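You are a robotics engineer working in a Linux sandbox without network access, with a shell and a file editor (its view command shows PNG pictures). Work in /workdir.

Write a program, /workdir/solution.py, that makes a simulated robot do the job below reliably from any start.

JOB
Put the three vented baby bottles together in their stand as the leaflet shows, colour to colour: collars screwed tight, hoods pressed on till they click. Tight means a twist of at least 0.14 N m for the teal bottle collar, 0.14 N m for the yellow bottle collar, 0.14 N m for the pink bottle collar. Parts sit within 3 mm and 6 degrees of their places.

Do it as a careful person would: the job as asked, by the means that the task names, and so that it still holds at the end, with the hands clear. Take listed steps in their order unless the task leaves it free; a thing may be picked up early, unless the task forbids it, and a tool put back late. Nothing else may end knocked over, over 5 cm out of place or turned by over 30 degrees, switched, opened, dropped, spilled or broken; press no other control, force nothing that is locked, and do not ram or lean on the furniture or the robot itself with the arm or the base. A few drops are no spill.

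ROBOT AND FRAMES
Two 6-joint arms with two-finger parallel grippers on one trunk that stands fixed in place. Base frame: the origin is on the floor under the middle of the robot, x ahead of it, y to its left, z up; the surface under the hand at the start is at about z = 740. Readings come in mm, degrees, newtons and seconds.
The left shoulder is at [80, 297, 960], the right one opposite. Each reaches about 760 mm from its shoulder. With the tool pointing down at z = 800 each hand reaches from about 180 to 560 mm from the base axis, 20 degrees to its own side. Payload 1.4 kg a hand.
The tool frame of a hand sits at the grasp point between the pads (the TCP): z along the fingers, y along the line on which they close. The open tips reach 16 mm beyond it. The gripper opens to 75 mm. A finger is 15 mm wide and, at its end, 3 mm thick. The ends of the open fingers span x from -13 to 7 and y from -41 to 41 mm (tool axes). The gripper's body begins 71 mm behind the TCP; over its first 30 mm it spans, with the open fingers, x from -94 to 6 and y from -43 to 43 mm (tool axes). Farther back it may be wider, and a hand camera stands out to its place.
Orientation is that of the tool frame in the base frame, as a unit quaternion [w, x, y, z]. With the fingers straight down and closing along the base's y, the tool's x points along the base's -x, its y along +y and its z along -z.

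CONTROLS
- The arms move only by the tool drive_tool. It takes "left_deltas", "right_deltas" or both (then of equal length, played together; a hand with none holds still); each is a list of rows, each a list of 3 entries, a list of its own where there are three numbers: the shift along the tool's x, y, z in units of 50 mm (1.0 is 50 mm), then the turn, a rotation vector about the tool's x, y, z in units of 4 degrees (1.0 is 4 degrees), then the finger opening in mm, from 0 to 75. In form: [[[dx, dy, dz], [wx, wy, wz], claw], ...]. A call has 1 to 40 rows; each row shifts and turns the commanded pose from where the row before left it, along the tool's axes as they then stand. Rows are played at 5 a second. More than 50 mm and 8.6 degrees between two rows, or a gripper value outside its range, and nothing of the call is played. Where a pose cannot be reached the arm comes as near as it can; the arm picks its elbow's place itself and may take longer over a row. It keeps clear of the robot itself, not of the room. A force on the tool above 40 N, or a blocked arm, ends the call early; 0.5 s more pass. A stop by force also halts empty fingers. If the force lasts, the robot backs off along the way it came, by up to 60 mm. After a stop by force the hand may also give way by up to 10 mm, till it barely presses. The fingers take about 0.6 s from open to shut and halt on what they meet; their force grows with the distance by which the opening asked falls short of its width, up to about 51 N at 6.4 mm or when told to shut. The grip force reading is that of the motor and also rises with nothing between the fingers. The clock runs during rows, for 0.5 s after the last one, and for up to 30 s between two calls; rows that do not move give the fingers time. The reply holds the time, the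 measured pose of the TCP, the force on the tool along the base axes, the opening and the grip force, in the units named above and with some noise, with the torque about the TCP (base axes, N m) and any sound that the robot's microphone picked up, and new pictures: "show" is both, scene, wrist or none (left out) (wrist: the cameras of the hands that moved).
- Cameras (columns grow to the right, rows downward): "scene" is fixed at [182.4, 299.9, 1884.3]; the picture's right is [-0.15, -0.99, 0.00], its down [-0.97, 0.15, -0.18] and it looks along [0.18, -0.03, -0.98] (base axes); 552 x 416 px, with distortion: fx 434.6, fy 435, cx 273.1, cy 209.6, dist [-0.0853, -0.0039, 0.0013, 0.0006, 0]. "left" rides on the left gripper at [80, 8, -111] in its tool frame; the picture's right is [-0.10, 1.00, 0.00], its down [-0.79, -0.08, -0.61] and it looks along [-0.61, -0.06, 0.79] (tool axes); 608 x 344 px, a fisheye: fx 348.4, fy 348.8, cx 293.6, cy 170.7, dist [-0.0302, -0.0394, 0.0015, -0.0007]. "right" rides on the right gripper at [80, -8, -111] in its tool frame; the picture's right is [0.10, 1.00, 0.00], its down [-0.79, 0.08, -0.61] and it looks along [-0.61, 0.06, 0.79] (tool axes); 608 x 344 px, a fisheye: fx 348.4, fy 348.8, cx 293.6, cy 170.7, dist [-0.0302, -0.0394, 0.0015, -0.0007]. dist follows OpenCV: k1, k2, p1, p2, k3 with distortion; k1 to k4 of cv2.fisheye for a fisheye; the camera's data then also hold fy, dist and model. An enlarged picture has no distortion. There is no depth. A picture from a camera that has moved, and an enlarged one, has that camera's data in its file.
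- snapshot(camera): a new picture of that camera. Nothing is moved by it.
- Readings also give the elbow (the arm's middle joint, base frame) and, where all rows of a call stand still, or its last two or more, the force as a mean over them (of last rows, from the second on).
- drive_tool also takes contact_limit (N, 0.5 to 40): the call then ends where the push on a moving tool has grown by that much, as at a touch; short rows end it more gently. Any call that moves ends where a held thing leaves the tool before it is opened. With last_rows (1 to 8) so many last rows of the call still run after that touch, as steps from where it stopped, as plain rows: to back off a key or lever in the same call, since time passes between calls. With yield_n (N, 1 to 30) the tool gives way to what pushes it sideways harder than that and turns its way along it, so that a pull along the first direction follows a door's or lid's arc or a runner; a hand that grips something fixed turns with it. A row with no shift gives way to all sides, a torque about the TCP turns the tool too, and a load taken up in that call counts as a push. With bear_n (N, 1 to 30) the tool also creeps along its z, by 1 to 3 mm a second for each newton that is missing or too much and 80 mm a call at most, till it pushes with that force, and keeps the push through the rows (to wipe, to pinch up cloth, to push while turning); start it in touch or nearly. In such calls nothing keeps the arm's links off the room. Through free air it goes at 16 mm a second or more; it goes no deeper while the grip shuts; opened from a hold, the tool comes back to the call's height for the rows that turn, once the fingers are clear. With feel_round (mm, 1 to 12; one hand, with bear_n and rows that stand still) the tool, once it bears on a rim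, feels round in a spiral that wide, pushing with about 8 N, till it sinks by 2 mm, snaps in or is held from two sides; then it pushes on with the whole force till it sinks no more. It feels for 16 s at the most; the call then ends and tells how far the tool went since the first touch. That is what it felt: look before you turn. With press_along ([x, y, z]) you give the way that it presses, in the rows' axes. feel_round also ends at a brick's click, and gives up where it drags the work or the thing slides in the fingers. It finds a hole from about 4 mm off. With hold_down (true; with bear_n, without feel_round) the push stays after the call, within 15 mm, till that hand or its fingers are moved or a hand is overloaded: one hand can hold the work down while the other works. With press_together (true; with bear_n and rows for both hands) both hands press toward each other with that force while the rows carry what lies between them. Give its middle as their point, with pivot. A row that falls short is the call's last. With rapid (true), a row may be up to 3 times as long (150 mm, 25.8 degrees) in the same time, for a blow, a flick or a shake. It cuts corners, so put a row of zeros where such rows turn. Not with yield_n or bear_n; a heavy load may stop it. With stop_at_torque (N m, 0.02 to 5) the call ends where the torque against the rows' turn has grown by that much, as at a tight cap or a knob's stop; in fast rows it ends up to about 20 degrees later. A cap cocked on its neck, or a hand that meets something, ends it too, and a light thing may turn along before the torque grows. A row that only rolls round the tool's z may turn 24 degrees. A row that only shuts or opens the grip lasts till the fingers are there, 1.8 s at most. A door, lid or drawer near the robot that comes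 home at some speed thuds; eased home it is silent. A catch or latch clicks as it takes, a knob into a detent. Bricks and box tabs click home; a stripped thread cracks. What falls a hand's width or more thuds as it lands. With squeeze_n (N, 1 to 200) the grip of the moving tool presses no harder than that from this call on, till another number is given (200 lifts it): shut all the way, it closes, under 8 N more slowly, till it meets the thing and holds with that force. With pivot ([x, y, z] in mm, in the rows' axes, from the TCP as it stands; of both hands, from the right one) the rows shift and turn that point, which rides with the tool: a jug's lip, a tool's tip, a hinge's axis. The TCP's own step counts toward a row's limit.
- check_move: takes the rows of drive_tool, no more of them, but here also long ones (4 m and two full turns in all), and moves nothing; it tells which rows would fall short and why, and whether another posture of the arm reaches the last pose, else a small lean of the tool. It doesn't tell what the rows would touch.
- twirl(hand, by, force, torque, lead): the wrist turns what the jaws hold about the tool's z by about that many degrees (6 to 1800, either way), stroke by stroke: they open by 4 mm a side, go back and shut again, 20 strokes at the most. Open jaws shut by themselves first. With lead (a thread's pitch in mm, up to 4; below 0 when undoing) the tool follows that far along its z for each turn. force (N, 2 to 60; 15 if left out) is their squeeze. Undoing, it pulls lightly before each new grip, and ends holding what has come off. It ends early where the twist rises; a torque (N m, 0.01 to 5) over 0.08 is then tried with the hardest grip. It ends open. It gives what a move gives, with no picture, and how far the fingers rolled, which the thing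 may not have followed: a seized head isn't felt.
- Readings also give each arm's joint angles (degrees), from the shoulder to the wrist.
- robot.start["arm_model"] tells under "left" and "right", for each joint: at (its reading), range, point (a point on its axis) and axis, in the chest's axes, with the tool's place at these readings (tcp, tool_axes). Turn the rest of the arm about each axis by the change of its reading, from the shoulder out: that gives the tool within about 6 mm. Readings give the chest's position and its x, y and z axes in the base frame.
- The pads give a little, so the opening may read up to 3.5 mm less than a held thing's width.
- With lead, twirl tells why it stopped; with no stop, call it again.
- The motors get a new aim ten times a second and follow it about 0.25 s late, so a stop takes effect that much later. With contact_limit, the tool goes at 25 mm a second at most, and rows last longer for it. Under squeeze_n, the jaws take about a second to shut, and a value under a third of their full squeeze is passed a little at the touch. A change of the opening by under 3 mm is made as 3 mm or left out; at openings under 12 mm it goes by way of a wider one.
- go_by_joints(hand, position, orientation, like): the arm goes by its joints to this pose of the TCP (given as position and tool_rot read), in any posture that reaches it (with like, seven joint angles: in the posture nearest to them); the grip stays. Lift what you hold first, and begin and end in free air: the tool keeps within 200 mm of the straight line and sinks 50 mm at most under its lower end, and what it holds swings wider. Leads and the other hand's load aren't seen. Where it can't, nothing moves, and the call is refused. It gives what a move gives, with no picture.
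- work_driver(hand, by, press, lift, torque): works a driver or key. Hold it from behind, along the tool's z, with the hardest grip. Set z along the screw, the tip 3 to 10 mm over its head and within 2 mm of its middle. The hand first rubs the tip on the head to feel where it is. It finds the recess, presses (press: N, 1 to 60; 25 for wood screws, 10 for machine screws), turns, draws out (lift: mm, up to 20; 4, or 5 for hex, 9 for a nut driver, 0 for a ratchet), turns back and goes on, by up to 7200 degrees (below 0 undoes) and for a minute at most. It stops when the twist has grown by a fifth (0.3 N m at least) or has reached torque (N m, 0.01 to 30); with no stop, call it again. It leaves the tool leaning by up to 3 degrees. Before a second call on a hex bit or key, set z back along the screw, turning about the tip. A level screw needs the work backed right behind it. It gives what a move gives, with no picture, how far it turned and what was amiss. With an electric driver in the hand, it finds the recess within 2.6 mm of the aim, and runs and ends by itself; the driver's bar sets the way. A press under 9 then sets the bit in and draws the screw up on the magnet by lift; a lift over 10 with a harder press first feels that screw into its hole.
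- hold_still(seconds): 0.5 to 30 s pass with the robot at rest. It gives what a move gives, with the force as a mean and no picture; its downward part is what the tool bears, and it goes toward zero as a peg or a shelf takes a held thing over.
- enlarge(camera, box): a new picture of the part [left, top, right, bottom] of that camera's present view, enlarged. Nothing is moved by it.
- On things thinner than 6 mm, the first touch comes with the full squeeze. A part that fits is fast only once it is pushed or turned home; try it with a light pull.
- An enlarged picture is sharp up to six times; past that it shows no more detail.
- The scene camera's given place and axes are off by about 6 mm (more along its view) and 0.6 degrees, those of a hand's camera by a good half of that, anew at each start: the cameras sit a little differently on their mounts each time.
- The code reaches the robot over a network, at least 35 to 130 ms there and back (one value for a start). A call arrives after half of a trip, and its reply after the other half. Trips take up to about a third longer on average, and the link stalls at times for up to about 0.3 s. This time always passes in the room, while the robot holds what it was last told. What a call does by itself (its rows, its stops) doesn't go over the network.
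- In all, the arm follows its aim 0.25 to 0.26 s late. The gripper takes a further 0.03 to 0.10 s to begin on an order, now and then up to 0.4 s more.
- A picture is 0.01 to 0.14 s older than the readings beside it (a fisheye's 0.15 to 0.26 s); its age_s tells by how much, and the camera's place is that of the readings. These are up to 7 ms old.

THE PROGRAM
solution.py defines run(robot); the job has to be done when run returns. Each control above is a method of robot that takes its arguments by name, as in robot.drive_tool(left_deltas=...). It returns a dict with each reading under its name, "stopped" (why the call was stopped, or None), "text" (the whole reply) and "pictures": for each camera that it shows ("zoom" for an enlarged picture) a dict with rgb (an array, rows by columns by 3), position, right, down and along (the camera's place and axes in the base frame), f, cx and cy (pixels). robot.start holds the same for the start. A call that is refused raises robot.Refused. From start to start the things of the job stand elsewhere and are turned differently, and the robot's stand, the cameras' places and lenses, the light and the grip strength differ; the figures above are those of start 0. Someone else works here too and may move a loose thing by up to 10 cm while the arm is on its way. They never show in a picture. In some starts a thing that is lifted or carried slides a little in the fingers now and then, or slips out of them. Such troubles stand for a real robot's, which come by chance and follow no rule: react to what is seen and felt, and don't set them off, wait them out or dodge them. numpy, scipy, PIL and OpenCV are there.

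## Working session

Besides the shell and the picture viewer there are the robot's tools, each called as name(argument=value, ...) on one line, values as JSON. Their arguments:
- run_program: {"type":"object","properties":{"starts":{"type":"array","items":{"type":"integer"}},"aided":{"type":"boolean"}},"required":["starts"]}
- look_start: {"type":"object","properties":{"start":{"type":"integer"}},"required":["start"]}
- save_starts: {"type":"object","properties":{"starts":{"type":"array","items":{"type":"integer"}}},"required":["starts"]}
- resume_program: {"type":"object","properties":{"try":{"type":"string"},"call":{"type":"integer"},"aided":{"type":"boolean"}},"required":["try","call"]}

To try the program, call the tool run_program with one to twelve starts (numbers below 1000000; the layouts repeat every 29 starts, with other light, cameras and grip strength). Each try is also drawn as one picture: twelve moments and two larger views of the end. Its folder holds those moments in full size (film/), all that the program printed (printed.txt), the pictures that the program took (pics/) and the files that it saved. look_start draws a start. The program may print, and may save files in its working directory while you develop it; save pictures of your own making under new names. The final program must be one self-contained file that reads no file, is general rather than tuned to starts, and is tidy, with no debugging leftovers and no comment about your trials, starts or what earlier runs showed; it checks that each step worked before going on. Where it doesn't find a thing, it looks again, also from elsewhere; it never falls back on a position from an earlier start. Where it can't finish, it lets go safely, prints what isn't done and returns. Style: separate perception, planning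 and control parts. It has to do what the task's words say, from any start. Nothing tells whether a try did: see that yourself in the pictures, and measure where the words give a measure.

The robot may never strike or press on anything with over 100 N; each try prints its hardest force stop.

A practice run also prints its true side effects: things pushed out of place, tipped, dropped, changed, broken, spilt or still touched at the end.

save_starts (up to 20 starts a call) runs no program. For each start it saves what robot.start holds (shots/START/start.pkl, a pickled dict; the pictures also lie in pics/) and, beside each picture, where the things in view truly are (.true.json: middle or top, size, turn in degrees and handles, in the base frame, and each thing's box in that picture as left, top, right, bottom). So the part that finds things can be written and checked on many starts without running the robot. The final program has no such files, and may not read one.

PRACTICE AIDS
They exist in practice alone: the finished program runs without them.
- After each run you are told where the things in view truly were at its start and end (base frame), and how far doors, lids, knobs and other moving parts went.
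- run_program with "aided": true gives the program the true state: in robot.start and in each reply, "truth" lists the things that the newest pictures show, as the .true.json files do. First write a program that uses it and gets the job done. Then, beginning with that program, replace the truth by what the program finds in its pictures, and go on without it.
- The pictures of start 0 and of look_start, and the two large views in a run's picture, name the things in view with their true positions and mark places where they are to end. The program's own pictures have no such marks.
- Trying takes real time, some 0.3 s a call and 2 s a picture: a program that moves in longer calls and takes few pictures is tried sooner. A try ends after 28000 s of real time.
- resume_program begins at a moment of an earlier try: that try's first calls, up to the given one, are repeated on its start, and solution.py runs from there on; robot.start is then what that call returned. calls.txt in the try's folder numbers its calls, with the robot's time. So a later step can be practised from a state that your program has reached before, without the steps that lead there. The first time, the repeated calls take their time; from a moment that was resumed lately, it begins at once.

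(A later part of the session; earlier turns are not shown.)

run_program(starts=[28,1160,1199,1230,1260,1290,1321,1351], aided=false)

```text
start 28: the program ran to its end; ended at 1515 s after 723 calls; force stops 0; side effects: none; picture: runs/060_start28/film.png
truly, at the start (base frame, mm): bottle stand middle [486.0, 85.0, 756.0], turned -93.0 degrees; teal vented bottle middle [481.0, 455.0, 794.0], turned -100.0 degrees; vent tube middle [373.0, 195.0, 783.0], turned 98.0 degrees; latex teat middle [401.0, -123.0, 760.0], turned -13.0 degrees; yellow vented bottle middle [456.0, 294.0, 794.0], turned -103.0 degrees; vent tube middle [599.0, 123.0, 783.0], turned 145.0 degrees; latex teat middle [356.0, 65.0, 760.0], turned -97.0 degrees; pink vented bottle middle [618.0, 210.0, 794.0], turned 42.0 degrees; vent tube middle [625.0, 325.0, 783.0], turned 72.0 degrees; latex teat middle [583.0, -219.0, 760.0], turned 4.0 degrees; teal bottle collar middle [446.0, -250.0, 750.0], turned -101.0 degrees; teal teat hood middle [502.0, -86.0, 762.0], turned 178.0 degrees; yellow bottle collar middle [440.0, -342.0, 750.0], turned 104.0 degrees; yellow teat hood middle [342.0, -233.0, 762.0], turned 81.0 degrees; pink bottle collar middle [592.0, -86.0, 750.0], turned -175.0 degrees; pink teat hood middle [650.0, -263.0, 762.0], turned -8.0 degrees
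truly, at the end (base frame, mm): bottle stand middle [486.0, 85.0, 756.0], turned -94.0 degrees; teal vented bottle middle [491.0, 165.0, 802.0], turned 166.0 degrees; vent tube middle [491.0, 164.0, 827.0], turned 47.0 degrees; yellow vented bottle middle [486.0, 85.0, 802.0], turned 137.0 degrees; vent tube middle [481.0, 6.0, 827.0], turned 106.0 degrees; latex teat middle [491.0, 164.0, 878.0], turned -147.0 degrees; pink vented bottle middle [481.0, 6.0, 802.0], turned -45.0 degrees; vent tube middle [486.0, 85.0, 827.0], turned -21.0 degrees; teal bottle collar middle [491.0, 165.0, 854.0], turned 82.0 degrees; teal teat hood middle [491.0, 165.0, 881.0], turned 152.0 degrees; yellow bottle collar middle [486.0, 85.0, 855.0], turned -81.0 degrees; yellow teat hood middle [486.0, 85.0, 881.0], turned 77.0 degrees; pink bottle collar middle [481.0, 6.0, 855.0], turned -9.0 degrees; pink teat hood middle [481.0, 6.0, 881.0], turned 28.0 degrees
All three bottles are put together.

start 1160: the program ran to its end; ended at 1304 s after 642 calls; force stops 0; side effects: none; picture: runs/060_start1160/film.png
truly, at the start (base frame, mm): bottle stand middle [444.0, 245.0, 756.0], turned 85.0 degrees; teal vented bottle middle [423.0, 639.0, 794.0], turned 60.0 degrees; vent tube middle [626.0, 656.0, 783.0], turned 173.0 degrees; latex teat middle [300.0, 27.0, 760.0], turned 37.0 degrees; yellow vented bottle middle [299.0, 465.0, 794.0], turned 74.0 degrees; vent tube middle [582.0, 455.0, 783.0], turned 102.0 degrees; latex teat middle [329.0, 170.0, 760.0], turned -167.0 degrees; pink vented bottle middle [424.0, 497.0, 794.0], turned -78.0 degrees; vent tube middle [335.0, 330.0, 783.0], turned -121.0 degrees; latex teat middle [255.0, 128.0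, 760.0], turned 61.0 degrees; teal bottle collar middle [252.0, -136.0, 750.0], turned -161.0 degrees; teal teat hood middle [594.0, 290.0, 762.0], turned -146.0 degrees; yellow bottle collar middle [385.0, 6.0, 750.0], turned -10.0 degrees; yellow teat hood middle [650.0, 23.0, 762.0], turned 76.0 degrees; pink bottle collar middle [436.0, -94.0, 750.0], turned -128.0 degrees; pink teat hood middle [570.0, 56.0, 762.0], turned -10.0 degrees
truly, at the end (base frame, mm): bottle stand middle [444.0, 246.0, 756.0], turned 85.0 degrees; teal vented bottle middle [437.0, 166.0, 802.0], turned -112.0 degrees; vent tube middle [437.0, 166.0, 827.0], turned 68.0 degrees; latex teat middle [450.0, 326.0, 878.0], turned 64.0 degrees; yellow vented bottle middle [444.0, 246.0, 802.0], turned -83.0 degrees; vent tube middle [444.0, 246.0, 827.0], turned 44.0 degrees; pink vented bottle middle [450.0, 326.0, 802.0], turned -111.0 degrees; vent tube middle [450.0, 326.0, 827.0], turned -135.0 degrees; teal bottle collar middle [437.0, 166.0, 855.0], turned -74.0 degrees; teal teat hood middle [437.0, 166.0, 881.0], turned -159.0 degrees; yellow bottle collar middle [444.0, 246.0, 855.0], turned 153.0 degrees; yellow teat hood middle [444.0, 246.0, 881.0], turned 95.0 degrees; pink bottle collar middle [450.0, 326.0, 855.0], turned 82.0 degrees; pink teat hood middle [450.0, 326.0, 881.0], turned 8.0 degrees
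All three bottles are put together.

start 1199: the program ran to its end; ended at 1799 s after 836 calls; force stops 0; side effects: none; picture: runs/060_start1199/film.png
truly, at the start (base frame, mm): bottle stand middle [484.0, 90.0, 756.0], turned -90.0 degrees; teal vented bottle middle [432.0, 384.0, 794.0], turned 23.0 degrees; vent tube middle [607.0, 292.0, 783.0], turned -138.0 degrees; latex teat middle [315.0, -150.0, 760.0], turned 62.0 degrees; yellow vented bottle middle [298.0, 325.0, 794.0], turned 60.0 degrees; vent tube middle [611.0, 144.0, 783.0], turned 145.0 degrees; latex teat middle [314.0, -349.0, 760.0], turned -173.0 degrees; pink vented bottle middle [472.0, 280.0, 794.0], turned 69.0 degrees; vent tube middle [562.0, 416.0, 755.0], turned -101.0 degrees; latex teat middle [366.0, 66.0, 760.0], turned 2.0 degrees; teal bottle collar middle [372.0, -262.0, 750.0], turned 11.0 degrees; teal teat hood middle [524.0, -278.0, 762.0], turned 165.0 degrees; yellow bottle collar middle [335.0, 180.0, 750.0], turned 84.0 degrees; yellow teat hood middle [609.0, -51.0, 762.0], turned 101.0 degrees; pink bottle collar middle [388.0, -66.0, 750.0], turned -172.0 degrees; pink teat hood middle [702.0, -247.0, 762.0], turned 89.0 degrees
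truly, at the end (base frame, mm): bottle stand middle [483.0, 90.0, 756.0], turned -90.0 degrees; teal vented bottle middle [483.0, 170.0, 802.0], turned -66.0 degrees; vent tube middle [484.0, 89.0, 827.0], turned -177.0 degrees; latex teat middle [484.0, 89.0, 878.0], turned -38.0 degrees; yellow vented bottle middle [483.0, 89.0, 802.0], turned -40.0 degrees; vent tube middle [483.0, 169.0, 827.0], turned 83.0 degrees; latex teat middle [484.0, 10.0, 878.0], turned -127.0 degrees; pink vented bottle middle [483.0, 10.0, 802.0], turned -16.0 degrees; vent tube middle [483.0, 10.0, 827.0], turned 144.0 degrees; latex teat middle [483.0, 169.0, 878.0], turned -45.0 degrees; teal bottle collar middle [483.0, 170.0, 855.0], turned -146.0 degrees; teal teat hood middle [483.0, 170.0, 881.0], turned -147.0 degrees; yellow bottle collar middle [483.0, 89.0, 855.0], turned 162.0 degrees; yellow teat hood middle [483.0, 89.0, 881.0], turned 114.0 degrees; pink bottle collar middle [483.0, 10.0, 855.0], turned -14.0 degrees; pink teat hood middle [483.0, 10.0, 881.0], turned 138.0 degrees
Trying again: the vent is not where it was.
Trying again: the vent doesn't sit right.
All three bottles are put together.

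start 1230: the program ran to its end; ended at 1359 s after 672 calls; force stops 0; side effects: none; picture: runs/060_start1230/film.png
truly, at the start (base frame, mm): bottle stand middle [360.0, 34.0, 756.0], turned -177.0 degrees; teal vented bottle middle [344.0, 199.0, 794.0], turned -146.0 degrees; vent tube middle [347.0, 519.0, 783.0], turned 118.0 degrees; latex teat middle [351.0, -292.0, 760.0], turned -161.0 degrees; yellow vented bottle middle [394.0, 435.0, 794.0], turned -116.0 degrees; vent tube middle [529.0, 510.0, 783.0], turned -34.0 degrees; latex teat middle [515.0, -285.0, 760.0], turned 100.0 degrees; pink vented bottle middle [558.0, 250.0, 794.0], turned 53.0 degrees; vent tube middle [362.0, 296.0, 783.0], turned -21.0 degrees; latex teat middle [367.0, -158.0, 760.0], turned 140.0 degrees; teal bottle collar middle [576.0, 123.0, 750.0], turned -27.0 degrees; teal teat hood middle [547.0, -17.0, 762.0], turned -110.0 degrees; yellow bottle collar middle [464.0, 197.0, 750.0], turned 102.0 degrees; yellow teat hood middle [479.0, -133.0, 762.0], turned 89.0 degrees; pink bottle collar middle [385.0, -75.0, 750.0], turned -97.0 degrees; pink teat hood middle [231.0, -192.0, 762.0], turned -9.0 degrees
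truly, at the end (base frame, mm): bottle stand middle [360.0, 34.0, 756.0], turned -177.0 degrees; teal vented bottle middle [440.0, 39.0, 802.0], turned 141.0 degrees; vent tube middle [441.0, 39.0, 827.0], turned -17.0 degrees; latex teat middle [360.0, 35.0, 878.0], turned -180.0 degrees; yellow vented bottle middle [360.0, 35.0, 802.0], turned 169.0 degrees; vent tube middle [281.0, 29.0, 827.0], turned -134.0 degrees; latex teat middle [441.0, 39.0, 878.0], turned 64.0 degrees; pink vented bottle middle [281.0, 29.0, 802.0], turned -51.0 degrees; vent tube middle [359.0, 35.0, 827.0], turned -124.0 degrees; latex teat middle [281.0, 29.0, 878.0], turned 74.0 degrees; teal bottle collar middle [440.0, 39.0, 855.0], turned 85.0 degrees; teal teat hood middle [440.0, 39.0, 881.0], turned -116.0 degrees; yellow bottle collar middle [360.0, 35.0, 855.0], turned -141.0 degrees; yellow teat hood middle [360.0, 35.0, 881.0], turned 103.0 degrees; pink bottle collar middle [281.0, 29.0, 855.0], turned 57.0 degrees; pink teat hood middle [281.0, 29.0, 881.0], turned 95.0 degrees
Trying again: the teat is not to be seen in front of the hand.
All three bottles are put together.

start 1260: the program ran to its end; ended at 1434 s after 702 calls; force stops 0; side effects: none; picture: runs/060_start1260/film.png
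truly, at the start (base frame, mm): bottle stand middle [445.0, 149.0, 756.0], turned -92.0 degrees; teal vented bottle middle [253.0, 502.0, 794.0], turned -16.0 degrees; vent tube middle [547.0, 553.0, 783.0], turned -88.0 degrees; latex teat middle [259.0, 49.0, 760.0], turned 84.0 degrees; yellow vented bottle middle [560.0, 88.0, 794.0], turned -46.0 degrees; vent tube middle [405.0, 357.0, 783.0], turned -149.0 degrees; latex teat middle [509.0, -228.0, 760.0], turned -113.0 degrees; pink vented bottle middle [328.0, 276.0, 794.0], turned 175.0 degrees; vent tube middle [462.0, 440.0, 783.0], turned -175.0 degrees; latex teat middle [374.0, -273.0, 760.0], turned -86.0 degrees; teal bottle collar middle [342.0, 81.0, 750.0], turned -53.0 degrees; teal teat hood middle [301.0, -220.0, 762.0], turned -169.0 degrees; yellow bottle collar middle [403.0, -86.0, 750.0], turned 69.0 degrees; yellow teat hood middle [553.0, -110.0, 762.0], turned -56.0 degrees; pink bottle collar middle [250.0, -58.0, 750.0], turned -141.0 degrees; pink teat hood middle [411.0, -190.0, 762.0], turned 11.0 degrees
truly, at the end (base frame, mm): bottle stand middle [443.0, 149.0, 756.0], turned -92.0 degrees; teal vented bottle middle [446.0, 228.0, 802.0], turned -156.0 degrees; vent tube middle [444.0, 150.0, 827.0], turned 154.0 degrees; latex teat middle [446.0, 228.0, 878.0], turned 54.0 degrees; yellow vented bottle middle [443.0, 149.0, 802.0], turned -142.0 degrees; vent tube middle [446.0, 228.0, 827.0], turned 114.0 degrees; pink vented bottle middle [442.0, 69.0, 802.0], turned 74.0 degrees; vent tube middle [442.0, 69.0, 827.0], turned 83.0 degrees; latex teat middle [442.0, 69.0, 878.0], turned -82.0 degrees; teal bottle collar middle [446.0, 228.0, 855.0], turned 143.0 degrees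; teal teat hood middle [446.0, 228.0, 881.0], turned -157.0 degrees; yellow bottle collar middle [443.0, 149.0, 855.0], turned 177.0 degrees; yellow teat hood middle [443.0, 149.0, 881.0], turned -19.0 degrees; pink bottle collar middle [442.0, 69.0, 855.0], turned 23.0 degrees; pink teat hood middle [442.0, 69.0, 881.0], turned 38.0 degrees
All three bottles are put together.

start 1290: the program ran to its end; ended at 1480 s after 699 calls; force stops 0; side effects: none; picture: runs/060_start1290/film.png
truly, at the start (base frame, mm): bottle stand middle [438.0, 147.0, 756.0], turned -92.0 degrees; teal vented bottle middle [530.0, 585.0, 794.0], turned 43.0 degrees; vent tube middle [355.0, 544.0, 783.0], turned -72.0 degrees; latex teat middle [443.0, -37.0, 760.0], turned 118.0 degrees; yellow vented bottle middle [260.0, 435.0, 794.0], turned 145.0 degrees; vent tube middle [518.0, 366.0, 799.0], turned 19.0 degrees; latex teat middle [537.0, 70.0, 760.0], turned 138.0 degrees; pink vented bottle middle [616.0, 484.0, 794.0], turned -72.0 degrees; vent tube middle [460.0, 314.0, 783.0], turned 6.0 degrees; latex teat middle [506.0, -226.0, 760.0], turned 102.0 degrees; teal bottle collar middle [261.0, -319.0, 750.0], turned 170.0 degrees; teal teat hood middle [291.0, 119.0, 762.0], turned -96.0 degrees; yellow bottle collar middle [570.0, 249.0, 750.0], turned -23.0 degrees; yellow teat hood middle [410.0, -304.0, 762.0], turned -126.0 degrees; pink bottle collar middle [395.0, -138.0, 750.0], turned -15.0 degrees; pink teat hood middle [534.0, -149.0, 762.0], turned -141.0 degrees
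truly, at the end (base frame, mm): bottle stand middle [437.0, 147.0, 756.0], turned -91.0 degrees; teal vented bottle middle [440.0, 226.0, 802.0], turned -70.0 degrees; vent tube middle [440.0, 225.0, 827.0], turned 177.0 degrees; latex teat middle [438.0, 146.0, 878.0], turned 36.0 degrees; yellow vented bottle middle [437.0, 146.0, 802.0], turned -35.0 degrees; vent tube middle [435.0, 66.0, 827.0], turned -77.0 degrees; pink vented bottle middle [435.0, 66.0, 802.0], turned -135.0 degrees; vent tube middle [438.0, 146.0, 827.0], turned -107.0 degrees; latex teat middle [435.0, 66.0, 878.0], turned 67.0 degrees; teal bottle collar middle [440.0, 226.0, 855.0], turned 75.0 degrees; teal teat hood middle [440.0, 226.0, 881.0], turned -53.0 degrees; yellow bottle collar middle [437.0, 146.0, 855.0], turned 61.0 degrees; yellow teat hood middle [437.0, 146.0, 881.0], turned -77.0 degrees; pink bottle collar middle [435.0, 66.0, 855.0], turned 110.0 degrees; pink teat hood middle [435.0, 66.0, 881.0], turned -111.0 degrees; vent drying holder middle [516.0, 421.0, 781.0], turned -89.0 degrees
Trying again: the teat is not to be seen in front of the hand.
All three bottles are put together.

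start 1321: the program ran to its end; ended at 1519 s after 724 calls; force stops 0; side effects: none; picture: runs/060_start1321/film.png
truly, at the start (base frame, mm): bottle stand middle [499.0, -73.0, 756.0], turned -130.0 degrees; teal vented bottle middle [654.0, 292.0, 794.0], turned 163.0 degrees; vent tube middle [439.0, 311.0, 783.0], turned 28.0 degrees; latex teat middle [266.0, 127.0, 760.0], turned 101.0 degrees; yellow vented bottle middle [378.0, 178.0, 794.0], turned 15.0 degrees; vent tube middle [296.0, 324.0, 783.0], turned -78.0 degrees; latex teat middle [279.0, -277.0, 760.0], turned -63.0 degrees; pink vented bottle middle [509.0, 105.0, 794.0], turned 175.0 degrees; vent tube middle [235.0, 206.0, 783.0], turned -72.0 degrees; latex teat middle [289.0, -49.0, 760.0], turned -172.0 degrees; teal bottle collar middle [450.0, -310.0, 750.0], turned 67.0 degrees; teal teat hood middle [265.0, -362.0, 762.0], turned 52.0 degrees; yellow bottle collar middle [564.0, -260.0, 750.0], turned -35.0 degrees; yellow teat hood middle [605.0, -379.0, 762.0], turned 47.0 degrees; pink bottle collar middle [458.0, -451.0, 750.0], turned 15.0 degrees; pink teat hood middle [263.0, -198.0, 762.0], turned -3.0 degrees
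truly, at the end (base frame, mm): bottle stand middle [499.0, -73.0, 756.0], turned -131.0 degrees; teal vented bottle middle [550.0, -12.0, 802.0], turned 58.0 degrees; vent tube middle [550.0, -12.0, 827.0], turned -100.0 degrees; latex teat middle [550.0, -12.0, 878.0], turned -26.0 degrees; yellow vented bottle middle [498.0, -72.0, 802.0], turned -54.0 degrees; vent tube middle [445.0, -133.0, 827.0], turned -152.0 degrees; latex teat middle [445.0, -133.0, 878.0], turned -163.0 degrees; pink vented bottle middle [446.0, -133.0, 802.0], turned 92.0 degrees; vent tube middle [498.0, -73.0, 827.0], turned 164.0 degrees; latex teat middle [498.0, -73.0, 878.0], turned 92.0 degrees; teal bottle collar middle [550.0, -12.0, 855.0], turned -164.0 degrees; teal teat hood middle [550.0, -12.0, 881.0], turned 164.0 degrees; yellow bottle collar middle [498.0, -72.0, 855.0], turned 124.0 degrees; yellow teat hood middle [498.0, -72.0, 881.0], turned 78.0 degrees; pink bottle collar middle [446.0, -133.0, 855.0], turned 174.0 degrees; pink teat hood middle [446.0, -133.0, 881.0], turned -42.0 degrees
Trying again: the teat is not to be seen in front of the hand.
All three bottles are put together.

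start 1351: the program ran to its end; ended at 1433 s after 701 calls; force stops 0; side effects: none; picture: runs/060_start1351/film.png
truly, at the start (base frame, mm): bottle stand middle [405.0, 267.0, 756.0], turned -178.0 degrees; teal vented bottle middle [465.0, 424.0, 794.0], turned 157.0 degrees; vent tube middle [433.0, 573.0, 783.0], turned 62.0 degrees; latex teat middle [385.0, -30.0, 760.0], turned 21.0 degrees; yellow vented bottle middle [297.0, 94.0, 794.0], turned 109.0 degrees; vent tube middle [654.0, 550.0, 783.0], turned -71.0 degrees; latex teat middle [600.0, 160.0, 760.0], turned -63.0 degrees; pink vented bottle middle [630.0, 245.0, 794.0], turned 41.0 degrees; vent tube middle [398.0, 122.0, 783.0], turned -164.0 degrees; latex teat middle [465.0, -176.0, 760.0], turned -16.0 degrees; teal bottle collar middle [544.0, -162.0, 750.0], turned -8.0 degrees; teal teat hood middle [500.0, 13.0, 762.0], turned -174.0 degrees; yellow bottle collar middle [479.0, 132.0, 750.0], turned 100.0 degrees; yellow teat hood middle [630.0, -23.0, 762.0], turned -2.0 degrees; pink bottle collar middle [317.0, -187.0, 750.0], turned 30.0 degrees; pink teat hood middle [480.0, -300.0, 762.0], turned 135.0 degrees
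truly, at the end (base frame, mm): bottle stand middle [405.0, 267.0, 756.0], turned -178.0 degrees; teal vented bottle middle [485.0, 270.0, 802.0], turned 75.0 degrees; vent tube middle [404.0, 267.0, 827.0], turned -40.0 degrees; latex teat middle [485.0, 271.0, 878.0], turned -8.0 degrees; yellow vented bottle middle [404.0, 267.0, 802.0], turned 95.0 degrees; vent tube middle [325.0, 263.0, 827.0], turned 149.0 degrees; pink vented bottle middle [325.0, 263.0, 802.0], turned -60.0 degrees; vent tube middle [485.0, 271.0, 827.0], turned 164.0 degrees; latex teat middle [325.0, 263.0, 878.0], turned -32.0 degrees; teal bottle collar middle [485.0, 270.0, 855.0], turned -165.0 degrees; teal teat hood middle [485.0, 270.0, 881.0], turned -148.0 degrees; yellow bottle collar middle [404.0, 267.0, 855.0], turned -119.0 degrees; yellow teat hood middle [404.0, 267.0, 881.0], turned 23.0 degrees; pink bottle collar middle [325.0, 263.0, 855.0], turned 137.0 degrees; pink teat hood middle [325.0, 263.0, 881.0], turned -172.0 degrees
All three bottles are put together.
```

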